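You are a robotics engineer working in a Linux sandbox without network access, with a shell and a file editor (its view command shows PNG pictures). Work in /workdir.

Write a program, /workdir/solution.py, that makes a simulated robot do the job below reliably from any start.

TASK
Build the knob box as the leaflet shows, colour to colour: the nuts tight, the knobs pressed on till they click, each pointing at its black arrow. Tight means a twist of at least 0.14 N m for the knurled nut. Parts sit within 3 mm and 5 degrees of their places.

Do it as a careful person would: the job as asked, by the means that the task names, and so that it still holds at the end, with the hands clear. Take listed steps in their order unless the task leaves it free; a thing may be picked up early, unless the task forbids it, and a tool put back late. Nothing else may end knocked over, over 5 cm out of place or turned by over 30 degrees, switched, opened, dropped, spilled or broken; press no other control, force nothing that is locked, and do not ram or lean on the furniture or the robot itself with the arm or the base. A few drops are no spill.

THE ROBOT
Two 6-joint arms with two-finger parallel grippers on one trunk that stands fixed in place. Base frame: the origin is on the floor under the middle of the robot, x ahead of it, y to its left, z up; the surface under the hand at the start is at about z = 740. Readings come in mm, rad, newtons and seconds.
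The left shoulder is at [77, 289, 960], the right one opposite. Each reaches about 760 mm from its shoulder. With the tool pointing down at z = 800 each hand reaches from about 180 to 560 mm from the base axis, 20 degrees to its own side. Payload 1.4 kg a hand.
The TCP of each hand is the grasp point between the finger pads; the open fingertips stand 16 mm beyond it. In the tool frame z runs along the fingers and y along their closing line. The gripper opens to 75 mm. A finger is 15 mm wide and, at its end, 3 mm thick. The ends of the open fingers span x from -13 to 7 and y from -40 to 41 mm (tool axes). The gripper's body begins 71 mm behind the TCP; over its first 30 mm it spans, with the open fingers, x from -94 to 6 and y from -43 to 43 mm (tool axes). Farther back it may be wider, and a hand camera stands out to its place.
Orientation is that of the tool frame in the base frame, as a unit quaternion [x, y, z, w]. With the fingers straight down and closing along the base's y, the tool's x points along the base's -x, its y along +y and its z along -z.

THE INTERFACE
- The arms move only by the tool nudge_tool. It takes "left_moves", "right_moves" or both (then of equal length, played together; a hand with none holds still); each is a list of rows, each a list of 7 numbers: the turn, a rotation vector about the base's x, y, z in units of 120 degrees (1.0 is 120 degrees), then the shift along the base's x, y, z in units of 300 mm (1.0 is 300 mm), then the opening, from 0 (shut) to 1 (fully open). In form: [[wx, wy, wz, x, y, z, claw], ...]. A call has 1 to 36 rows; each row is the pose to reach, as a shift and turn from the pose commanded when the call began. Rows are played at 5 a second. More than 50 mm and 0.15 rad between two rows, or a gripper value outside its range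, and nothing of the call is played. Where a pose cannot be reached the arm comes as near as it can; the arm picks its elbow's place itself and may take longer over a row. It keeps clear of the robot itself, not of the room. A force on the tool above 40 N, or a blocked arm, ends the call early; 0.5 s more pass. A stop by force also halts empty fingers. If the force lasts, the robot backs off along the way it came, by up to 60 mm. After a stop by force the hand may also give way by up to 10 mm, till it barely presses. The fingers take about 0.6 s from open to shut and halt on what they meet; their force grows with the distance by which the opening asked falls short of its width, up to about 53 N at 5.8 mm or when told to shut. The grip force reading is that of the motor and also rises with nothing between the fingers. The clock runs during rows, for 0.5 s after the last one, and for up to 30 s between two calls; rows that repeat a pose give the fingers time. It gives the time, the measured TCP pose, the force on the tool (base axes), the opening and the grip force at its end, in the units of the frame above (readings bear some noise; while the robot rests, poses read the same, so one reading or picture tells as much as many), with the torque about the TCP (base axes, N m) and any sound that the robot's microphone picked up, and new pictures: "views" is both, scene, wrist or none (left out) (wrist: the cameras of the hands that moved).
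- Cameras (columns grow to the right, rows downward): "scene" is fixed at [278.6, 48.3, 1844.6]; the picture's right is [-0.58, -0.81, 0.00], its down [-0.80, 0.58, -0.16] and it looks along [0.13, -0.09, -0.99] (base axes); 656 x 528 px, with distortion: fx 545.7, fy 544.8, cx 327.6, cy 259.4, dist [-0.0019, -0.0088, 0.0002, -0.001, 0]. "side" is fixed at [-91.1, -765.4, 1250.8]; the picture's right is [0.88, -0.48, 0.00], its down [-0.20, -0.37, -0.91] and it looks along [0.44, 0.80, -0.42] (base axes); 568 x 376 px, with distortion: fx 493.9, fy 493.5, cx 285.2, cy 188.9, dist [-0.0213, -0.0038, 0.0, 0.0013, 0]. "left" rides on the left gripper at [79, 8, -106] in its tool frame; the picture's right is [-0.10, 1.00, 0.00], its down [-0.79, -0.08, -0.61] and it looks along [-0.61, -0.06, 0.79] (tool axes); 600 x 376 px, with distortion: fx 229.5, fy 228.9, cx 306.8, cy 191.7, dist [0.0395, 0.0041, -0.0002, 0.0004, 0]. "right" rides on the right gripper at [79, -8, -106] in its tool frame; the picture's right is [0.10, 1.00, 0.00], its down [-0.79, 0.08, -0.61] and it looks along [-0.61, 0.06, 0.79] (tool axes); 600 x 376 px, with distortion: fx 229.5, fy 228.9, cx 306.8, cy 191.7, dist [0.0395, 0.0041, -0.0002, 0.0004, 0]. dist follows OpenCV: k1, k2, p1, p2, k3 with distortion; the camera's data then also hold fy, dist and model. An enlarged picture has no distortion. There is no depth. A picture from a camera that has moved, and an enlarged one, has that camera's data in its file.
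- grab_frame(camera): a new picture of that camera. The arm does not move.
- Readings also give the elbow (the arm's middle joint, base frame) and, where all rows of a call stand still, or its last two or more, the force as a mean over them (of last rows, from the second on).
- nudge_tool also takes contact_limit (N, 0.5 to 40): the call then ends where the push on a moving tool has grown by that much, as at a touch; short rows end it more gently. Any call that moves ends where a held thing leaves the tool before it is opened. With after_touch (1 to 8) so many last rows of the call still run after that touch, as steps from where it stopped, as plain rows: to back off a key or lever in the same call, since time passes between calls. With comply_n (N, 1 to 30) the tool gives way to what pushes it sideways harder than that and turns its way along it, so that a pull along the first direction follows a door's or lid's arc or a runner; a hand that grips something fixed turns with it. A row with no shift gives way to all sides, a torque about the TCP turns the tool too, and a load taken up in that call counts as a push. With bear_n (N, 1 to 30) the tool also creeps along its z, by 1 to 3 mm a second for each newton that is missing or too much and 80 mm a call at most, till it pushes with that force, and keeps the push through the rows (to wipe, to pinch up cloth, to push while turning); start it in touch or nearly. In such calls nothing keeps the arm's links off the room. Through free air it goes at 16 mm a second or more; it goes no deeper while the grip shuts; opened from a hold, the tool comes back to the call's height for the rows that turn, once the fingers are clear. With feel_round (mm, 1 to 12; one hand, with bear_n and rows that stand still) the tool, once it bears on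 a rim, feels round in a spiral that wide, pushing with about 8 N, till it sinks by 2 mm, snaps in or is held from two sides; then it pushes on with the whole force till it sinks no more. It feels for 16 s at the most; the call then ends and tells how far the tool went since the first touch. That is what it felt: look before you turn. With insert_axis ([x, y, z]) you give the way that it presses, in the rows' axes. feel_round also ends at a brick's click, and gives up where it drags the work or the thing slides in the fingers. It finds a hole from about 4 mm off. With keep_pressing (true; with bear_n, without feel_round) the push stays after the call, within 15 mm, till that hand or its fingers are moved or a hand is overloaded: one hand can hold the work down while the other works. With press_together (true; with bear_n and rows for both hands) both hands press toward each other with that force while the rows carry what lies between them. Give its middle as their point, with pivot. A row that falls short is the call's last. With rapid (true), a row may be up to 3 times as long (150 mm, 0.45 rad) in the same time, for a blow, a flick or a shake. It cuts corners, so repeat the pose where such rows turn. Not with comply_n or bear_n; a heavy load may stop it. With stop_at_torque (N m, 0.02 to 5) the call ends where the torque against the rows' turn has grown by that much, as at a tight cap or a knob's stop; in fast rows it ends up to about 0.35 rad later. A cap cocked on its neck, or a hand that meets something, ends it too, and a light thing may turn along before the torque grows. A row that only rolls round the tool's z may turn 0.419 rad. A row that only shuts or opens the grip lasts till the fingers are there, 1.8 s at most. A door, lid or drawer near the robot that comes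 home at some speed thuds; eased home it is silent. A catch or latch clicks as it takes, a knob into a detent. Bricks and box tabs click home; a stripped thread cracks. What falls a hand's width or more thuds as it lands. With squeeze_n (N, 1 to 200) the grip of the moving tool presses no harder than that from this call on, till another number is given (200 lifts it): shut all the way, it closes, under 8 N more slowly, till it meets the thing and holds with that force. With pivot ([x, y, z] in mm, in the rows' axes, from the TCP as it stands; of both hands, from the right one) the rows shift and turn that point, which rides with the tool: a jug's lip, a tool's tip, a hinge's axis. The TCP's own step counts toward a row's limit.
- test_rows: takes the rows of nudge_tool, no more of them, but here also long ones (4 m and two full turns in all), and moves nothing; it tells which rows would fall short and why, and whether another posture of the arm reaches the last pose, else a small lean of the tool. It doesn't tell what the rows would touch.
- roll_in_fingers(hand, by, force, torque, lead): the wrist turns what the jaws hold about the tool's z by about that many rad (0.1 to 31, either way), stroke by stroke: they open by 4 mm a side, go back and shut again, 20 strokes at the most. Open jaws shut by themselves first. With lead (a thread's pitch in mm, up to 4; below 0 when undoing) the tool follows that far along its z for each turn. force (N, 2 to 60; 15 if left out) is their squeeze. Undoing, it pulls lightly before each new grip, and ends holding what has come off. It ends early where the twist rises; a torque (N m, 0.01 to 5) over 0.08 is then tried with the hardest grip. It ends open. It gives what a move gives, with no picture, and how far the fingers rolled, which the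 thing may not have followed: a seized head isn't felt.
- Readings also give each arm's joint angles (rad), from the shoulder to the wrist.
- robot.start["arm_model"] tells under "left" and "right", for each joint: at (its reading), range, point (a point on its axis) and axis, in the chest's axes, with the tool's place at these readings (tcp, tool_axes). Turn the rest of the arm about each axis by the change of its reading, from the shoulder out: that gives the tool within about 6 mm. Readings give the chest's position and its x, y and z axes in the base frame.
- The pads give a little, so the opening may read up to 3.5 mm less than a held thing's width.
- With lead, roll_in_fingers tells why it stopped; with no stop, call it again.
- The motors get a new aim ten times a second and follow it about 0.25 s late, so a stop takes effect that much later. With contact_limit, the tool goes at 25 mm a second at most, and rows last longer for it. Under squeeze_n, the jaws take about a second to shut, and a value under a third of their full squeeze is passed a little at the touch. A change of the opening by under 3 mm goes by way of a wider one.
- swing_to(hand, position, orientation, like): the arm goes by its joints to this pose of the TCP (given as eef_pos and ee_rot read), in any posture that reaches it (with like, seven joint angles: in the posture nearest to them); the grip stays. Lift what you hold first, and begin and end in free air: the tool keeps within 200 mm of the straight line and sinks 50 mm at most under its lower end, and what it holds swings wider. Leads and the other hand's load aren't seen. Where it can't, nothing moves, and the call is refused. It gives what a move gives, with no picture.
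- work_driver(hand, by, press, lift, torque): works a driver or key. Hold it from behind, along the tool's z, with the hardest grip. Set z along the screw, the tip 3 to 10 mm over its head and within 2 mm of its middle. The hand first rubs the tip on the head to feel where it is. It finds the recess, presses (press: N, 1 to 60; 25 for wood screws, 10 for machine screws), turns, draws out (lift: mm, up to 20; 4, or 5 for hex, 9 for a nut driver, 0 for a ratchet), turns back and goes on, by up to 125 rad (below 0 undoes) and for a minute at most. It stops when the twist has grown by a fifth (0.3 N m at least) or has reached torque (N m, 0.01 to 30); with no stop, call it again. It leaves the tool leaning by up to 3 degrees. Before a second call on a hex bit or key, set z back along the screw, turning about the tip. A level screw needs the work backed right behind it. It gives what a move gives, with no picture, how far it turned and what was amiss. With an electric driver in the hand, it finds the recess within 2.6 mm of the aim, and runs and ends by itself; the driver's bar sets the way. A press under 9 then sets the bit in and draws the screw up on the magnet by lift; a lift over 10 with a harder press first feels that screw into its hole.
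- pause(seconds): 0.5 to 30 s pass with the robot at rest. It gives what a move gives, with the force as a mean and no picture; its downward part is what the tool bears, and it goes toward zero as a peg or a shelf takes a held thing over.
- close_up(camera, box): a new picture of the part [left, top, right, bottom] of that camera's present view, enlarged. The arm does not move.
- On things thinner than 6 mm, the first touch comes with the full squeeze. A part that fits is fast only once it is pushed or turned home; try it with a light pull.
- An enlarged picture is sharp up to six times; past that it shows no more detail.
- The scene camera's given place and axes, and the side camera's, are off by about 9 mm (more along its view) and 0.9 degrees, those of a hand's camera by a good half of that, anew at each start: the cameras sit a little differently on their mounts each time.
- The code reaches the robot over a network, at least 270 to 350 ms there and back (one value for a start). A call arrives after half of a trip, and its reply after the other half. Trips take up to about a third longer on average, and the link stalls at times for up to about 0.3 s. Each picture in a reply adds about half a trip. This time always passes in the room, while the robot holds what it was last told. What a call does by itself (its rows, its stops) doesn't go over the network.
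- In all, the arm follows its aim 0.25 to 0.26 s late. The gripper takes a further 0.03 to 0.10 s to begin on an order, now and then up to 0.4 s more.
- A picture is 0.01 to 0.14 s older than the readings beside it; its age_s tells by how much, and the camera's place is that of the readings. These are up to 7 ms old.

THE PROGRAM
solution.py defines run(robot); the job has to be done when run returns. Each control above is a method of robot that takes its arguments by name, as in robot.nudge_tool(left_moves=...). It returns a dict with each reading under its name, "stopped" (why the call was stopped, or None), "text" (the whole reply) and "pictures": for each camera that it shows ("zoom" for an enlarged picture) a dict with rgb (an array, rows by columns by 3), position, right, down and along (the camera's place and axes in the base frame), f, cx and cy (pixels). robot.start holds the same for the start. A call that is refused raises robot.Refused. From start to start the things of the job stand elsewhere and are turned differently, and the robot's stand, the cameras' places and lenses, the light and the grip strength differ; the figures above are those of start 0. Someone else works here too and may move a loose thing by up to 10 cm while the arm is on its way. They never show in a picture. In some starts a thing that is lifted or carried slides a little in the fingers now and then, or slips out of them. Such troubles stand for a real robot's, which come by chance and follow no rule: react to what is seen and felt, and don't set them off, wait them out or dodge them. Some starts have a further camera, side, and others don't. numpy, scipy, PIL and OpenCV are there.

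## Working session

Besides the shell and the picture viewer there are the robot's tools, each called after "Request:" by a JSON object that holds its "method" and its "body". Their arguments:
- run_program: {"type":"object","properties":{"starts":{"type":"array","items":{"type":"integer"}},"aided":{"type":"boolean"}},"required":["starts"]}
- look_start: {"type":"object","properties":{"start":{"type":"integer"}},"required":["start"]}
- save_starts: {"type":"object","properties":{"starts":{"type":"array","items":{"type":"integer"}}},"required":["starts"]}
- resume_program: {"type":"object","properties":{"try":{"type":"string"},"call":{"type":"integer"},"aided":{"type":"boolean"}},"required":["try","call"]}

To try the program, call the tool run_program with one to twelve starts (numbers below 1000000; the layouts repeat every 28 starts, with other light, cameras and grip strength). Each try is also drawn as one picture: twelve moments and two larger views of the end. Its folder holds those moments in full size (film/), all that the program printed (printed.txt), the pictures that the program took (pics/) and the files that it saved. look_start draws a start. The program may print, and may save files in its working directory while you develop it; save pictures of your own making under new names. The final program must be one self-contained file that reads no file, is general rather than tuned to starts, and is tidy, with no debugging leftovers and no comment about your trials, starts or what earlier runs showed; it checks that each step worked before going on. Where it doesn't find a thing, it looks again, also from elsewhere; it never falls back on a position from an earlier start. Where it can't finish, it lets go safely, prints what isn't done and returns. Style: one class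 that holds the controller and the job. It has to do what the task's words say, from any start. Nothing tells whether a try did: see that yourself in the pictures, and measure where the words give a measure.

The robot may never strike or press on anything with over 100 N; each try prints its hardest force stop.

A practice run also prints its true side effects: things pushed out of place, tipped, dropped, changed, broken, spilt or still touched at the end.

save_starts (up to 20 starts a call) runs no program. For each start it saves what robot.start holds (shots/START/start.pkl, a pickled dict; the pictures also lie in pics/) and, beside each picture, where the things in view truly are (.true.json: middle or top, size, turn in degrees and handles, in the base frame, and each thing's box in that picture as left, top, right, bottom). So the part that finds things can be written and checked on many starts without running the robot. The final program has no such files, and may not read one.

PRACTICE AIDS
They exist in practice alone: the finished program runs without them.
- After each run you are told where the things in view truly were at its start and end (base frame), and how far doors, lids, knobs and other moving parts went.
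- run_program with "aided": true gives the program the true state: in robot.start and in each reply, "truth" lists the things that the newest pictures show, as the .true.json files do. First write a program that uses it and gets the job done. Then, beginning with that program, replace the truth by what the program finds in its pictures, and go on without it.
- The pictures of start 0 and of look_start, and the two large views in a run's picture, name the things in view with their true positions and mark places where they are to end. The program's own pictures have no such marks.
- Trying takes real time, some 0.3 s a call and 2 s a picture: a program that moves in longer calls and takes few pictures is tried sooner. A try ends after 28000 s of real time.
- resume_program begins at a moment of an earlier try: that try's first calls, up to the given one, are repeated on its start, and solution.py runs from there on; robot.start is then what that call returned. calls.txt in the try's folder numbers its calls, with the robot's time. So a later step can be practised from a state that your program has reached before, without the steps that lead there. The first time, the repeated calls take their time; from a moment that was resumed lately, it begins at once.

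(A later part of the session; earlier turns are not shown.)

```bash
cd /workdir && cat src/c_fit.py src/d_find.py src/e_kin.py
```

```text
# ------------------------------------------------------------ shape fitting

def view_of(picture, camera):
    """A picture as the fitting needs it; camera is its pose."""
    logs = np.log(picture['rgb'].astype(np.float32) + 16)
    shade = logs.mean(axis=2, keepdims=True)
    return Record(rgb=picture['rgb'], camera=camera, f=picture['f'],
                  centre=np.array([picture['cx'], picture['cy']]),
                  size=np.array(logs.shape[1::-1]), hidden=None,
                  tones=1.6 * logs - 0.6 * shade, slopes={}, paints={})


def project(view, points):
    local = apply(inv(view.camera), points)
    depth = np.maximum(local[..., 2:], 1)
    return local[..., :2] / depth * view.f + view.centre


def rays(view, pixels):
    flat = (np.asarray(pixels, float) - view.centre) / view.f
    return unit(flat @ view.camera[:3, :2].T + view.camera[:3, 2])


def at_height(view, pixels, z):
    """The points of that height which the pixels show."""
    eye, way = view.camera[:3, 3], rays(view, pixels)
    return eye + way * (z - eye[2]) / np.minimum(way[..., 2:], -1e-3)


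def sample(image, pixels):
    grid = pixels.astype(np.float32).reshape(len(pixels), -1, 2)
    found = cv2.remap(image, grid, None, cv2.INTER_LINEAR)
    return found.reshape(pixels.shape[:-1] + image.shape[2:])


def first_hits(form, eye, points):
    """Per ray from eye (0) to a point (1), where it enters each solid."""
    way = points - eye
    way = np.where(np.abs(way) < 1e-9, 1e-9, way)
    enter, leave = -np.inf, np.inf
    for k in range(3):
        a = (form.low[:, k] + 0.12 - eye[k]) / way[:, k:k + 1]
        b = (form.high[:, k] - 0.12 - eye[k]) / way[:, k:k + 1]
        enter = np.maximum(enter, np.minimum(a, b))
        leave = np.minimum(leave, np.maximum(a, b))
    hit = enter < leave
    if form.radius.any():
        speed = (way[:, :2] ** 2).sum(axis=1, keepdims=True)
        nearest = -(way[:, :2] @ eye[:2])[:, None] / speed
        miss = eye[:2] @ eye[:2] - nearest ** 2 * speed
        radius = np.where(form.radius > 0, form.radius - 0.12, 1e4)
        half = np.sqrt(np.maximum(radius ** 2 - miss, 0) / speed)
        enter = np.maximum(enter, nearest - half)
        leave = np.minimum(leave, nearest + half)
        bore = np.where(form.bore > 0, form.bore + 0.12, 0)
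        half = np.sqrt(np.maximum(bore ** 2 - miss, 0) / speed)
        enter = np.where(np.abs(enter - nearest) < half, nearest + half, enter)
        hit = enter < leave
    return np.where(hit & (leave > 0), enter, np.inf)


def in_sight(view, points, covers):
    """Which points lie in the picture, behind no finger and no cover."""
    pixels = project(view, points)
    seen = ((pixels > 3) & (pixels < view.size - 4)).all(axis=1)
    if view.hidden is not None:
        seen &= sample(view.hidden, pixels) == 0
    for form, frame in covers:
        back = inv(frame)
        hits = first_hits(form, apply(back, view.camera[:3, 3]),
                          apply(back, points[seen]))
        seen[seen] = hits.min(axis=1) >= 1
    return seen


def edges_from(form, eye):
    """The form's edges and the flanks of its drums as seen from eye."""
    edges = [form.edges]
    for radius, z0, z1, count in form.flanks:
        spread = np.arccos(radius / max(norm(eye[:2]), radius))
        for side in (-spread, spread):
            a = np.arctan2(eye[1], eye[0]) + side
            flank = np.tile([radius * np.cos(a), radius * np.sin(a),
                             0, 0, 0, 1], (count, 1))
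            flank[:, 2] = np.linspace(z0, z1, count)
            edges.append(flank)
    return np.vstack(edges)


def slopes_of(view, blur):
    """The structure tensor of the picture, in units of a clear edge."""
    if blur not in view.slopes:
        tones = cv2.GaussianBlur(view.tones, (0, 0), blur)
        dx = cv2.Sobel(tones, -1, 1, 0, scale=1 / 8)
        dy = cv2.Sobel(tones, -1, 0, 1, scale=1 / 8)
        total = np.ones((1, 3))
        tensor = cv2.merge([cv2.transform(a * b, total)
                            for a, b in ((dx, dx), (dx, dy), (dy, dy))])
        grain = np.median(tensor[::5, ::5, 0] + tensor[::5, ::5, 2])
        view.slopes[blur] = tensor / np.float32(
            6 * grain + 0.003 / (1 + blur ** 2))
    return view.slopes[blur]


def edge_candidates(view, pixels, normals, reach):
    """Offsets and strengths of the picture's edges along each normal."""
    step = max(reach / 12, 0.75)
    offsets = np.arange(-reach - step, reach + 1.5 * step, step)
    tensor = sample(slopes_of(view, step),
                    pixels[:, None] + offsets[:, None] * normals[:, None])
    nx, ny = normals[:, :1], normals[:, 1:]
    across = (tensor[..., 0] * nx * nx + 2 * tensor[..., 1] * nx * ny
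              + tensor[..., 2] * ny * ny)
    along = tensor[..., 0] + tensor[..., 2] - across
    level = np.sqrt(np.maximum(across - 2 * along, 0))
    before, here, after = level[:, :-2], level[:, 1:-1], level[:, 2:]
    peak = (here > before) & (here >= after)
    fine = 0.5 * (after - before) / np.maximum(2 * here - before - after, 1e-6)
    strength = here ** 2 / (1 + here ** 2) * (here > 0.5) * peak
    strength *= np.sqrt(here / (here.max(axis=1, keepdims=True) + 1e-6))
    return offsets[1:-1] + step * fine * peak, strength


def match_edges(view, form, frame, reach, covers):
    """The visible edge points: their Jacobian and their candidates."""
    eye = view.camera[:3, 3]
    edges = edges_from(form, apply(inv(frame), eye))
    points = apply(frame, edges[:, :3])
    seen = in_sight(view, points, [(form, frame), *covers])
    if seen.sum() < 12:
        return None
    points = points[seen]
    planes = np.cross(points - eye, edges[seen, 3:] @ frame[:3, :3].T)
    normals = planes @ view.camera[:3, :2]
    length = norm(normals, axis=1, keepdims=True) + 1e-9
    depth = (points - eye) @ view.camera[:3, 2:3]
    pull = planes / length * view.f / depth
    offsets, strength = edge_candidates(view, project(view, points),
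                                        normals / length, reach)
    return Record(jacobian=np.c_[pull, np.cross(points - frame[:3, 3], pull)],
                  offsets=offsets, strength=strength, seen=seen)


def fit(views, form, guess, reaches=(16, 8, 8, 4, 3), covers=(),
        slack=(20, 0.5)):
    """Fits a form's pose to the edges in the views.

    slack tells how far from the guess the pose may lie (mm, rad). The score
    is the share of the visible edges that the pictures bear out.
    """
    frame = guess
    prior = np.diag(np.repeat(slack, 6 // len(slack)) ** -2.0)
    result = Record(pose=guess, score=0.0, count=0, weight=prior)
    for reach in reaches:
        matches = [match_edges(v, form, frame, reach, covers) for v in views]
        matches = [m for m in matches if m]
        if not matches:
            return Record(pose=guess, score=0.0, count=0, weight=prior)
        jacobian = np.vstack([m.jacobian for m in matches])
        offsets = np.vstack([m.offsets for m in matches])
        strength = np.vstack([m.strength for m in matches])
        step, home = np.zeros(6), gap(guess, frame)
        for sigma in reach * np.array([0.6, 0.5, 0.4, 0.33, 0.3, 0.3]):
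            miss = offsets - (jacobian @ step)[:, None]
            votes = strength * np.exp(-0.5 * (miss / sigma) ** 2)
            shares = votes / (votes.sum(axis=1, keepdims=True) + 0.15)
            shares /= (2 * sigma) ** 2
            weight = jacobian.T * shares.sum(axis=1) @ jacobian + prior
            step = np.linalg.solve(
                weight, jacobian.T @ (shares * offsets).sum(axis=1)
                + prior @ home)
        frame = moved(frame, step)
        close = np.sqrt(strength) * np.exp(-0.5 * (miss / 1.3) ** 2)
        result = Record(pose=frame, score=close.max(axis=1).mean(),
                        count=len(miss), weight=weight)
    return result


# ------------------------------------------------------------ shape finding

# Per paint: its hue, how far the hue may stray (degrees), least saturation.
PAINTS = {'red': (0, 15, 0.35), 'yellow': (48, 15, 0.4),
          'green': (135, 40, 0.25), 'blue': (220, 20, 0.35),
          'brown': (21, 11, 0.35), 'brass': (44, 15, 0.5)}


def paint_map(view, paint):
    """How much each pixel looks like that paint, from 0 to 1."""
    if not view.paints:
        rgb = cv2.GaussianBlur(view.rgb.astype(np.float32) + 3, (0, 0), 1)
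        some = rgb[::6, ::6].reshape(-1, 3)
        vivid = 1 - some.min(axis=1) / some.max(axis=1)
        cast = np.median(unit(some[vivid <= np.quantile(vivid, 0.4)]), axis=0)
        view.paints[None] = cv2.split(cv2.cvtColor(rgb / cast,
                                                   cv2.COLOR_RGB2HSV))
    if paint not in view.paints:
        hue, saturation, _ = view.paints[None]
        middle, stray, least = PAINTS[paint]
        off = np.abs(hue - middle)
        off = np.minimum(off, 360 - off)
        view.paints[paint] = (np.clip((stray - off) / 6 + 0.5, 0, 1)
                              * np.clip((saturation - least) * 6 + 0.5, 0, 1))
    return view.paints[paint]


def coarse_maps(view, scale, names):
    """Shrunken maps: the edges by their doubled angle, then the paints."""
    key = (scale, *names)
    if key not in view.slopes:
        xx, xy, yy = cv2.split(slopes_of(view, max(0.75, scale / 3)))
        maps = [(xx - yy) / (xx + yy + 2), 2 * xy / (xx + yy + 2)]
        maps += [paint_map(view, name) for name in names]
        width, height = view.size // scale
        view.slopes[key] = [
            cv2.resize(m[:height * scale, :width * scale], (width, height),
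                       interpolation=cv2.INTER_AREA) for m in maps]
    return view.slopes[key]


def slide(view, form, frame, search, covers=()):
    """How well the form matches when slid across the picture by search mm.

    Gives the map of the match and, for each of its cells, the pixel at
    which the form's middle then lies; None if the form is out of sight.
    """
    eye, back = view.camera[:3, 3], inv(frame)
    middle = apply(frame, form.middle)
    per_mm = view.f / max((middle - eye) @ view.camera[:3, 2], 90)
    scale = max(1, round(per_mm * (0.7 if form.reach < 50 else 1.3)))
    edges = edges_from(form, apply(back, eye))
    points = apply(frame, edges[:, :3])
    shown = first_hits(form, apply(back, eye), edges[:, :3]).min(axis=1) >= 1
    spots = (project(view, points) + 0.5) / scale
    room, span = view.size // scale, int(search * per_mm / scale)
    shown &= ((spots > -span) & (spots < room + span)).all(axis=1)
    if shown.sum() < 12:
        return None
    ways = unit(project(view, apply(frame, edges[:, :3] + edges[:, 3:] / 10))
                - project(view, points))[shown]
    low = spots[shown].min(axis=0).astype(int) - 4
    width, height = spots[shown].max(axis=0).astype(int) + 5 - low
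    cells = (spots[shown] - low).astype(int)
    kernels = []
    for value in (ways[:, 1] ** 2 - ways[:, 0] ** 2,
                  -2 * ways[:, 0] * ways[:, 1]):
        kernel = np.zeros((height, width), np.float32)
        np.add.at(kernel, (cells[:, 1], cells[:, 0]), value / len(cells))
        kernels.append(cv2.GaussianBlur(kernel, (0, 0), 0.7))
    grid = np.mgrid[:height, :width][::-1].reshape(2, -1).T
    far = eye + 3000 * rays(view, (grid + low + 0.5) * scale - 0.5)
    hits = first_hits(form, apply(back, eye), apply(back, far))
    paints = np.where(np.isfinite(hits.min(axis=1)),
                      np.array(form.paints, str)[hits.argmin(axis=1)], '')
    free = np.ones(len(grid), bool)
    for cover, place in covers:
        free &= first_hits(cover, apply(inv(place), eye), apply(
            inv(place), far)).min(axis=1) >= hits.min(axis=1)
    names = sorted({p for p in form.paints if p})
    free = free.reshape(height, width)
    masks = [(paints == name).reshape(height, width) & free for name in names]
    area = sum(mask.sum() for mask in masks) + 1
    for mask in masks:
        halo = (cv2.dilate(mask.astype(np.uint8), np.ones((7, 7))) > mask) & free
        kernel = mask - halo * mask.sum() / (halo.sum() + 1)
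        kernels.append((0.6 * kernel / area).astype(np.float32))
    start = np.maximum(low - span, np.minimum(low, [-width // 2, -height // 2]))
    end = np.minimum(low + span, np.maximum(low, room - [width // 2, height // 2]))
    cut = np.float32([[1, 0, -start[0]], [0, 1, -start[1]]])
    size = tuple(int(n) for n in end - start + [width, height])
    match = sum(cv2.matchTemplate(cv2.warpAffine(m, cut, size), k, cv2.TM_CCORR)
                for m, k in zip(coarse_maps(view, scale, names), kernels))
    steps = np.dstack(np.mgrid[:match.shape[0], :match.shape[1]][::-1])
    return match, project(view, middle) + (steps + start - low) * scale


def slid_to(view, form, frame, pixel):
    """The pose shifted across the view so that its middle shows there."""
    eye, middle = view.camera[:3, 3], apply(frame, form.middle)
    goal = eye + rays(view, pixel) * norm(middle - eye)
    return shift(*(goal - middle)) @ frame


def find(view, form, guesses, search, covers=(), slack=(12, 0.2), tries=3):
    """The best fit of a form near one of the guessed poses."""
    starts = []
    for guess in guesses:
        slid = slide(view, form, guess, search, covers)
        if slid:
            best = np.unravel_index(slid[0].argmax(), slid[0].shape)
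            starts.append((slid[0][best],
                           slid_to(view, form, guess, slid[1][best])))
    best = Record(pose=guesses[0], score=0.0, match=0.0, count=0)
    for _, start in sorted(starts, key=lambda s: -s[0])[:tries]:
        per_mm = view.f / norm(apply(start, form.middle) - view.camera[:3, 3])
        for widest in (3.2 * per_mm, 1.5 * per_mm):
            reaches = [r for r in (24, 16, 12, 9, 6, 6) if r <= widest]
            found = fit([view], form, start, reaches + [4, 4, 3], covers, slack)
            slid = slide(view, form, found.pose, 0, covers)
            found.match = float(slid[0].max()) if slid else 0.0
            strayed = norm(gap(found.pose, start)[3:]) > 0.6
            if not strayed and (found.score + found.match
                                > best.score + best.match):
                best = found
    return best


# --------------------------------------------------------------- kinematics

JOINTS = [0, 1, 3, 4, 5, 6]


def chain_of(model, chest):
    """An arm's measures. Its links lie in one plane, as complex numbers."""
    at, limits, points, axes = (np.array(model[key], float)[JOINTS]
                                for key in ('at', 'range', 'point', 'axis'))
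    tool = pose(np.array(model['tool_axes']).T, model['tcp'])
    outward, ahead = np.cross(axes[1], Z), tool[:3, 2]
    wrist = points[4] + axes[4] * (axes[4] @ (points[5] - points[4]))
    plane = outward + 1j * Z
    pitch = ahead @ plane / abs(ahead @ plane)
    hinge = unit(np.cross(axes[1], ahead)) @ tool[:3, :3]
    return Record(
        at=at, limits=limits, foot=points[0] + chest, pitch=pitch,
        links=np.diff(np.vstack([points[:4], wrist]) @ plane),
        wrist=apply(inv(tool), wrist),
        angles=np.array([np.arctan2(outward[1], outward[0]),
                         np.arcsin(ahead @ axes[1]),
                         np.arctan2(hinge[1], hinge[0])]),
        signs=np.sign([axes[0, 2], np.cross(axes[4], ahead) @ axes[1],
                       -axes[5] @ ahead]))


def forward(chain, joints):
    """The tool's pose for joint angles; both may be stacked."""
    change = np.asarray(joints) - chain.at
    angles = chain.angles + chain.signs * change[..., [0, 4, 5]]
    heading, side, roll = np.split(angles, 3, axis=-1)
    turns = np.exp(-1j * np.cumsum(change[..., 1:4], axis=-1))
    wrist = (chain.links[0] + turns @ chain.links[1:])[..., None]
    pitch = chain.pitch * turns[..., 2:]
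    outward = np.cos(heading) * X + np.sin(heading) * Y
    normal = np.cos(heading) * Y - np.sin(heading) * X
    ahead = (np.cos(side) * (pitch.real * outward + pitch.imag * Z)
             + np.sin(side) * normal)
    hinge = pitch.imag * outward - pitch.real * Z
    first = np.cos(roll) * hinge - np.sin(roll) * np.cross(ahead, hinge)
    tool = np.zeros(change.shape[:-1] + (4, 4))
    tool[..., :3, :3] = np.stack([first, np.cross(ahead, first), ahead], -1)
    tool[..., :3, 3] = (chain.foot + wrist.real * outward + wrist.imag * Z
                        - tool[..., :3, :3] @ chain.wrist)
    tool[..., 3, 3] = 1
    return tool


def inverse(chain, tool):
    """Joint angles for tool poses, and how far these are from a limit."""
    ahead = tool[..., :3, 2]
    wrist = tool[..., :3, :3] @ chain.wrist + tool[..., :3, 3] - chain.foot
    outward = unit(wrist * (1, 1, 0))
    normal, plane = np.cross(Z, outward), outward + 1j * Z
    pitch = -np.angle((ahead * plane).sum(-1) / chain.pitch)
    shoulder, upper, fore, last = chain.links
    span = (wrist * plane).sum(-1) - shoulder - last * np.exp(-1j * pitch)
    cosine = ((abs(span) ** 2 - abs(upper) ** 2 - abs(fore) ** 2)
              / (2 * abs(upper * fore)))
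    bend = np.arccos(np.clip(cosine, -1, 1))
    elbow = bend + np.angle(fore / upper)
    lift = -np.angle(span / (upper + fore * np.exp(-1j * elbow)))
    hinge = np.cross(normal, ahead)
    angles = np.stack([np.arctan2(outward[..., 1], outward[..., 0]),
                       np.arcsin(np.clip((ahead * normal).sum(-1), -1, 1)),
                       np.arctan2((hinge * tool[..., :3, 1]).sum(-1),
                                  (hinge * tool[..., :3, 0]).sum(-1))], -1)
    joints = np.empty(wrist.shape[:-1] + (6,))
    joints[..., [0, 4, 5]] = (angles - chain.angles) * chain.signs
    joints[..., 1:4] = np.stack([lift, elbow, pitch - lift - elbow], -1)
    joints = wrap(joints + chain.at)
    margin = np.minimum(joints - chain.limits[:, 0],
                        chain.limits[:, 1] - joints).min(-1)
    return joints, np.minimum(margin, (bend - 0.2) / 1.5)


def jacobian_of(chain, joints, point):
    """How a point on the tool shifts, and the tool turns, with each joint."""
    tools = forward(chain, joints + np.vstack([np.eye(6) * 1e-5, np.zeros(6)]))
    moves = tools[:6] @ inv(tools[6])
    return np.c_[moves[:, :3, :3] @ point + moves[:, :3, 3] - point,
                 rotvec(moves[:, :3, :3])].T * 1e5
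```

```bash
cd /workdir && cat dev/dbg.py dev/kin.py dev/e2.py mont.py
```

```text
import pickle,sys,time,glob
sys.path.insert(0,'/workdir')
from mont import mont
np.set_printoptions(precision=2,suppress=True,linewidth=170)
def cam_of(p):
    R=np.array([p['right'],p['down'],p['along']]).T
    return pose(Rotation.from_matrix(R).as_matrix(),p['position'])
def draw(view,items,covers=(),S=1,crop=None):
    im=cv2.resize(view.rgb,None,fx=S,fy=S,interpolation=cv2.INTER_CUBIC).copy()
    for k,(form,T) in enumerate(items):
        e=edges_from(form,apply(inv(T),view.camera[:3,3]));P=apply(T,e[:,:3])
        s=in_sight(view,P,[(form,T),*covers])
        for u in (project(view,P[s])+.5)*S-.5:
            cv2.circle(im,(int(u[0]*8),int(u[1]*8)),6,[(255,0,255),(0,255,255),(255,255,255)][k%3],-1,cv2.LINE_AA,3)
    if crop:
        form,T=items[0];c=apply(T,form.middle);u=project(view,c)*S
        r=int(form.reach*1.1*view.f/norm(c-view.camera[:3,3])*S)
        im=cv2.resize(cv2.getRectSubPix(im,(2*r,2*r),(float(u[0]),float(u[1]))),(crop,crop),interpolation=cv2.INTER_AREA)
    return im
def tune(builder,obs,names,its=5):
    import inspect
    P={k:v.default for k,v in inspect.signature(builder).parameters.items() if k in names}
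    for it in range(its):
        form=builder(**P);forms=[builder(**{**P,k:P[k]+.01}) for k in P]
        H=np.eye(len(P))*3;g=np.zeros(len(P));sc=[]
        for o in obs:
            v=o[0];r=fit([v],form,o[1],(4,3));o[1]=T=r.pose;sc.append(r.score)
            reach=3
            m=match_edges(v,form,T,reach,());eye=apply(inv(T),v.camera[:3,3]);e0=edges_from(form,eye)
            Jp=np.array([(((edges_from(f,eye)-e0)[m.seen,:3]@T[:3,:3].T)*m.jacobian[:,:3]).sum(1)/.01 for f in forms]).T
            votes=m.strength*np.exp(-.5*(m.offsets/(.8))**2);sh=votes/(votes.sum(1,keepdims=True)+.15)
            w=sh.sum(1);y=(sh*m.offsets).sum(1);Jx=m.jacobian
            A=inv(Jx.T*w@Jx+1e-3*np.eye(6));B=Jp.T*w@Jx
            H+=Jp.T*w@Jp-B@A@B.T;g+=Jp.T@y-B@A@(Jx.T@y)
        d=np.linalg.solve(H,g)
        for k,x in zip(P,d): P[k]+=x
    print({k:round(float(x),2) for k,x in P.items()},'\n sd',np.sqrt(np.diag(inv(H))),'\n score',np.array(sc))
    return builder(**P)
def kind_of(t):
    n=t['name']
    return 'case' if 'case' in n else 'panel' if 'panel' in n else 'pot' if 'potent' in n else 'nut' if 'nut' in n else 'knob' if n.endswith('knob') else None
def truth_poses(t):
    mid={'case':[0,0,11.5],'panel':[0,0,1.5],'pot':[0,-4.5,20],'nut':[0,0,4],'knob':[0,0,9]}[kind_of(t)]
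    out=[]
    for a in (np.arange(0,360,15)*DEG if t['tilt'] else [0]):
        z=np.array([np.sin(t['tilt']*DEG)*np.cos(a),np.sin(t['tilt']*DEG)*np.sin(a),np.cos(t['tilt']*DEG)])
        for R in ([swing(Z,z)@rot(Z*t['yaw']*DEG)] if t['tilt']<60 else [swing(Z,z)@rot(Z*b) for b in np.arange(12)*30*DEG]):
            out.append(pose(R,np.array(t['centre'])-R@mid))
    return out
import numpy as np, time, pickle, os
from scipy.spatial.transform import Rotation as Ro
def rot(v): return Ro.from_rotvec(v).as_matrix()
def rotvec(R): return Ro.from_matrix(R).as_rotvec()
def unit(v): v=np.asarray(v,float); return v/np.linalg.norm(v)
def pose(R=None,p=(0,0,0)):
    T=np.eye(4)
    if R is not None: T[:3,:3]=R
    T[:3,3]=p
    return T
inv=np.linalg.inv
X,Y,Z=np.eye(3)
def angle_about(axis,a,b):
    return np.arctan2(axis@np.cross(a,b),a@b-(a@axis)*(b@axis))
def down(yaw): return rot(Z*np.radians(yaw))@np.diag([-1.,1,-1])
J=[0,1,3,4,5,6]
class Kin:
    def __init__(s,start,h):
        m=start['arm_model'][h]
        c=np.array(start['chest position'])
        s.q0=np.array(m['at'])[J]; s.lim=np.array(m['range'])[J]
        s.pt=np.array(m['point'])[J]+c; s.ax=np.array([unit(m['axis'][j]) for j in J])
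        s.T0=pose(Ro.from_matrix(np.array(m['tool_axes']).T).as_matrix(),np.array(m['tcp'])+c)
    def chain(s,q):
        T=np.eye(4);P=[];A=[]
        for R,p,a in zip(rot(s.ax*(q-s.q0)[:,None]),s.pt,s.ax):
            P.append(T[:3,:3]@p+T[:3,3]);A.append(T[:3,:3]@a)
            T=T@pose(R,p-R@p)
        return T@s.T0,np.array(P),np.array(A)
    def fk(s,q): return s.chain(q)[0]
    def jac(s,q):
        T,P,A=s.chain(q)
        return T,np.vstack([np.cross(A,T[:3,3]-P).T,A.T*200])
    def ik(s,T,q=None):
        if q is None:
            d=T[:3,3]-T[:3,2]*165-T[:3,0]*44-s.pt[0]
            q=np.array([np.arctan2(d[1],d[0])*s.ax[0][2],.6,1.5,.8,1.57,0])
            q[5]=s.ax[5]@s.T0[:3,2]*angle_about(T[:3,2],s.fk(q)[:3,1],T[:3,1])
        for _ in range(30):
            F,Jm=s.jac(q)
            e=np.r_[T[:3,3]-F[:3,3],200*rotvec(T[:3,:3]@F[:3,:3].T)]
            if np.linalg.norm(e)<.01: return q
            dq=np.linalg.solve(Jm.T@Jm+4*np.eye(6),Jm.T@e)
            q=q+dq*min(1,.5/np.abs(dq).max())
        return None
    def margin(s,q): return -1 if q is None else min((q-s.lim[:,0]).min(),(s.lim[:,1]-q).min())
class Arm(Kin):
    def __init__(s,robot,h,start=None):
        super().__init__(start or robot.start,h); s.r=robot;s.h=h;s.last=robot.start
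        s.cmd=s.T; s.qc=s.q; s.claw=1.
    @property
    def T(s): return pose(Ro.from_quat(s.last[s.h+'_ee_rot']).as_matrix(),s.last[s.h+'_eef_pos'])
    @property
    def q(s): return s.ik(s.T,np.array(s.last[s.h+'_joint angles'])[J])
    def play(s,Ts,**k):
        for i in range(0,len(Ts),36):
            rows=[[float(x) for x in (*rotvec(T[:3,:3]@s.cmd[:3,:3].T)/np.radians(120),*(T[:3,3]-s.cmd[:3,3])/300,s.claw)] for T in Ts[i:i+36]]
            s.last=s.r.nudge_tool(**{s.h+'_moves':rows},**k); s.cmd=Ts[i:i+36][-1]
            if s.last['stopped']: print('STOP',s.last['stopped'])
        s.qc=s.ik(s.cmd,s.q)
    def jpath(s,q):
        for n in range(1,200):
            Ts=[s.fk(s.qc+(q-s.qc)*i/n) for i in range(n+1)]
            if all(np.linalg.norm(a[:3,3]-b[:3,3])<48 and np.linalg.norm(rotvec(a[:3,:3]@b[:3,:3].T))<.14 for a,b in zip(Ts,Ts[1:])): return Ts[1:]
    def shake(s,q,amp,n=8):
        return [s.fk(q+amp*(-1)**i*(1-i/n)) for i in range(n)]+[s.fk(q)]
    def go(s,T,hold=1):
        q=s.ik(T)
        if s.margin(q)<0.02: print('unreachable',T[:3,3],q); return False
        s.play(s.jpath(q)+[T]*hold); return True
def project(c,P):
    d=np.atleast_2d(P)-c['position']
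    return np.c_[d@c['right'],d@c['down']]/(d@c['along'])[:,None]*c['f']+[c['cx'],c['cy']]
def zoom(robot,cam,pic,P,size):
    u=project(pic,P)[0];H,W=pic['rgb'].shape[:2]
    h=max(size*pic['f']/((P-pic['position'])@pic['along']),H/6);w=h*W/H
    if h>H: h=H;w=W
    u=np.clip(u,[w/2,h/2],[W-w/2,H-h/2])
    return robot.close_up(camera=cam,box=[int(round(x)) for x in(u[0]-w/2,u[1]-h/2,u[0]+w/2,u[1]+h/2)])['pictures']['zoom']
def log(*a): print(*a,file=open('log.txt','a'))
def run(robot):
    A={h:Arm(robot,h) for h in('left','right')}
    park={'left':pose(down(0),[210,330,960]),'right':pose(down(0),[210,-330,960])}
    for h in A: A[h].go(park[h])
    r=robot.grab_frame(camera='scene');sc=r['pictures']['scene'];tr=r['truth']
    D={'scene':sc,'truth':tr,'start':robot.start,'w':[],'f':[],'s':[]}
    case=[t for t in tr if 'case' in t['name']][0]
    rng=np.random.default_rng(0)
    for h,a in A.items():
        n=0
        while n<22:
            c=np.array(case['centre'])
            d=c-a.pt[0];yaw=np.degrees(np.arctan2(d[1],d[0]))
            R=rot(np.r_[rng.normal(0,.22,2),0])@down(yaw+rng.uniform(-105,105))
            T=pose(R,c+[*rng.uniform(-50,50,2),rng.uniform(75,130)])
            q=a.ik(T)
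            if a.margin(q)<.15 or R[2,2]>-.85 or (T@[100,0,-106,1])[0]<170: continue
            if n==0: a.play(a.jpath(q))
            amp=[0,.015,.025,.03][n%4]
            a.play(a.jpath(q)+a.shake(q,amp*np.array([.6,.8,-.8,1,1,1]),8)+[T])
            log(h,amp,np.round(a.T[:3,3]-T[:3,3],1),np.round(1000*(a.q-q)),a.last.get(h+'_mean force'))
            r=robot.close_up(camera=h,box=[90,0,510,263]);z=r['pictures']['zoom']
            case=([t for t in r['truth'] if 'case' in t['name']] or [case])[0]
            D['w'].append((case,h,a.T,a.q,q,z));n+=1
        a.go(pose(down(0),[400,200 if h=='left' else -200,850]))
        q0=a.qc.copy()
        for u in(30,20,10,0,-10,-20,-30,-20,-10,0,10,20,30,30,0):
            qq=q0+u/1000*np.array([1,1,-1,1,1,1]);a.play([a.fk(qq)]*2)
            log('ramp',h,u,np.round(1000*(a.q-q0),1),np.round(1000*(np.array(a.last[h+'_joint angles'])[J]-q0),1))
        for cl in(1,.66,.33,0):
            a.claw=cl;a.play([a.cmd]*3)
            D['f'].append((h,a.T,a.last[h+'_width'],robot.close_up(camera=h,box=[205,130,405,255])['pictures']['zoom']))
        a.claw=1;a.play([a.cmd]*3)
        if h=='right':
            sd=robot.start['pictures']['side'];d=a.T[:3,3]-sd['position'];y=np.degrees(np.arctan2(d[1],d[0]))
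            for yaw in(y-90,y):
              if a.go(pose(down(yaw),[400,-200,850])):
                for off,size in((0,50),(90,260)):
                    D['s'].append((a.T,zoom(robot,'side',sd,a.T[:3,3]+Z*off,size)))
        a.go(park[h])
    pickle.dump(D,open('data.pkl','wb'))
import sys
from PIL import Image, ImageDraw
def mont(files,out,cols=2,w=None,label=True):
    ims=[Image.open(f).convert('RGB') if isinstance(f,str) else Image.fromarray(f) for f in files]
    if w: ims=[i.resize((w,int(i.height*w/i.width)),Image.LANCZOS) for i in ims]
    W=max(i.width for i in ims);H=max(i.height for i in ims)
    rows=(len(ims)+cols-1)//cols
    o=Image.new('RGB',(W*cols,H*rows))
    for k,i in enumerate(ims):
        o.paste(i,(W*(k%cols),H*(k//cols)))
        if label and isinstance(files[k],str):
            ImageDraw.Draw(o).text((W*(k%cols)+2,H*(k//cols)+2),'/'.join(files[k].split('/')[-3:]).replace('pics/',''),fill=(255,0,255))
    o.save(out)
if __name__=='__main__':
    mont(sys.argv[4:],sys.argv[1],int(sys.argv[2]),int(sys.argv[3]) or None)
```

View /workdir/start0/pics/000_scene.png

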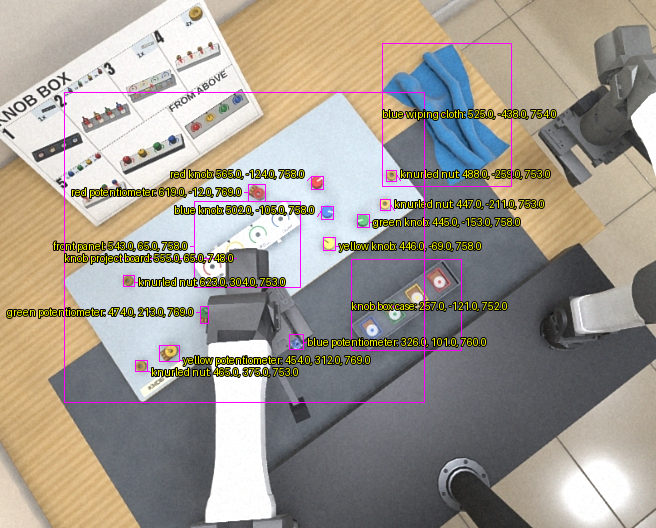

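```bash
cd /workdir && ls runs/003_start0/pics runs/002_start0/pics | head -60; cat tmp/lay.py; python3 -c "
import json
t=json.load(open('shots/3/pics/000_scene.true.json'))
for x in (t if isinstance(t,list) else t.get('things',t)): print(x)
" 2>&1 | cut -c1-260; ls shots/3 shots/3/pics
```

```text
runs/002_start0/pics:
000_left.json
000_left.png
000_right.json
000_right.png
000_scene.json
000_scene.png
000_side.json
000_side.png
001_zoom.json
001_zoom.png
002_zoom.json
002_zoom.png
003_zoom.json
003_zoom.png
004_zoom.json
004_zoom.png
005_zoom.json
005_zoom.png
006_zoom.json
006_zoom.png
007_zoom.json
007_zoom.png
008_zoom.json
008_zoom.png
009_zoom.json
009_zoom.png
010_zoom.json
010_zoom.png
011_zoom.json
011_zoom.png

runs/003_start0/pics:
000_left.json
000_left.png
000_right.json
000_right.png
000_scene.json
000_scene.png
000_side.json
000_side.png
004_left.json
004_left.png
005_zoom.json
005_zoom.png
065_left.json
065_left.png
068_left.json
068_left.png
070_left.json
070_left.png
071_zoom.json
071_zoom.png
import json,pickle,numpy as np
for s in range(20):
    st=pickle.load(open(f'shots/{s}/start.pkl','rb'))
    T={}
    import glob
    for f in glob.glob(f'shots/{s}/pics/*.true.json'):
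        for t in json.load(open(f))['things']:
            T[(t['name'],tuple(t.get('centre',[0,0,0])))]=t
    p=st['pictures']['scene']
    print(s,'scene',p['position'],p['along'],p['f'],p['rgb'].shape,'side',st['pictures'].get('side',{}).get('position'),st['pictures'].get('side',{}).get('f'),'chest',st['chest position'],'L',st['left_eef_pos'],'R',st['right_eef_pos'],'f',st['pictures']['left']['f'])
    sh=lambda n:n.replace('potentiometer','P').replace('knurled nut','nut').replace('knob box ','').replace('knob project ','').replace('front ','')
    print('   ',' '.join(f"{sh(k[0])}{[int(x) for x in k[1]]}@{int(t.get('yaw',0))}".replace(' ','') for k,t in sorted(T.items())))
{'name': 'knob box case', 'centre': [342.0, -25.0, 752.0], 'size': [228.0, 60.0, 23.0], 'yaw': -90.0, 'tilt': 0, 'foot_top_z': [740.0, 763.0], 'box': [328, 225, 401, 356]}
{'name': 'red potentiometer', 'centre': [642.0, 73.0, 769.0], 'size': [24.0, 33.0, 40.0], 'yaw': -60.0, 'tilt': 0, 'foot_top_z': [749.0, 789.0], 'box': [174, 277, 196, 293]}
{'name': 'yellow potentiometer', 'centre': [593.0, 223.0, 769.0], 'size': [24.0, 33.0, 40.0], 'yaw': -163.0, 'tilt': 0, 'foot_top_z': [749.0, 789.0], 'box': [166, 365, 183, 386]}
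{'name': 'green potentiometer', 'centre': [391.0, 209.0, 765.0], 'size': [24.0, 33.0, 40.0], 'yaw': 110.0, 'tilt': 26, 'foot_top_z': [738.0, 791.0], 'box': [278, 399, 300, 415]}
{'name': 'blue potentiometer', 'centre': [602.0, 280.0, 769.0], 'size': [24.0, 33.0, 40.0], 'yaw': 44.0, 'tilt': 0, 'foot_top_z': [749.0, 789.0], 'box': [144, 394, 163, 417]}
{'name': 'front panel', 'centre': [543.0, -35.0, 758.0], 'size': [226.0, 58.0, 3.0], 'yaw': -90.0, 'tilt': 0, 'foot_top_z': [757.0, 760.0], 'box': [221, 191, 297, 310]}
{'name': 'knurled nut', 'centre': [450.0, 208.0, 753.0], 'size': [21.0, 21.0, 8.0], 'yaw': 33.0, 'tilt': 0, 'foot_top_z': [749.0, 757.0], 'box': [251, 389, 265, 403]}
{'name': 'red knob', 'centre': [524.0, -288.0, 758.0], 'size': [24.0, 24.0, 18.0], 'yaw': -121.0, 'tilt': 0, 'foot_top_z': [749.0, 767.0], 'box': [312, 130, 324, 145]}
{'name': 'knurled nut', 'centre': [526.0, 294.0, 753.0], 'size': [21.0, 21.0, 8.0], 'yaw': 37.0, 'tilt': 0, 'foot_top_z': [749.0, 757.0], 'box': [187, 424, 201, 438]}
{'name': 'yellow knob', 'centre': [313.0, -181.0, 749.0], 'size': [24.0, 24.0, 18.0], 'yaw': -134.0, 'tilt': 0, 'foot_top_z': [740.0, 758.0], 'box': [400, 211, 414, 227]}
{'name': 'knurled nut', 'centre': [466.0, -325.0, 753.0], 'size': [21.0, 21.0, 8.0], 'yaw': 87.0, 'tilt': 0, 'foot_top_z': [749.0, 757.0], 'box': [347, 130, 358, 138]}
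{'name': 'green knob', 'centre': [394.0, -214.0, 753.0], 'size': [24.0, 24.0, 18.0], 'yaw': 95.0, 'tilt': 27, 'foot_top_z': [739.0, 767.0], 'box': [362, 184, 378, 198]}
{'name': 'knurled nut', 'centre': [519.0, -352.0, 753.0], 'size': [21.0, 21.0, 8.0], 'yaw': 59.0, 'tilt': 0, 'foot_top_z': [749.0, 757.0]}
{'name': 'blue knob', 'centre': [503.0, -197.0, 758.0], 'size': [24.0, 24.0, 18.0], 'yaw': -110.0, 'tilt': 0, 'foot_top_z': [749.0, 767.0], 'box': [306, 172, 318, 187]}
{'name': 'knob project board', 'centre': [555.0, -35.0, 748.0], 'size': [700.0, 300.0, 17.0], 'yaw': -90.0, 'tilt': 0, 'foot_top_z': [740.0, 757.0], 'box': [91, 79, 367, 470]}
shots/3:
pics
start.pkl

shots/3/pics:
000_left.json
000_left.png
000_left.true.json
000_right.json
000_right.png
000_right.true.json
000_scene.json
000_scene.png
000_scene.true.json
000_side.json
000_side.png
000_side.true.json
```

```bash
cd /workdir && python3 mont.py tmp/a.png 3 600 runs/002_start0/pics/00[1-9]_zoom.png runs/002_start0/pics/01*_zoom.png runs/003_start0/pics/071_zoom.png
```

```text
(no output)
```

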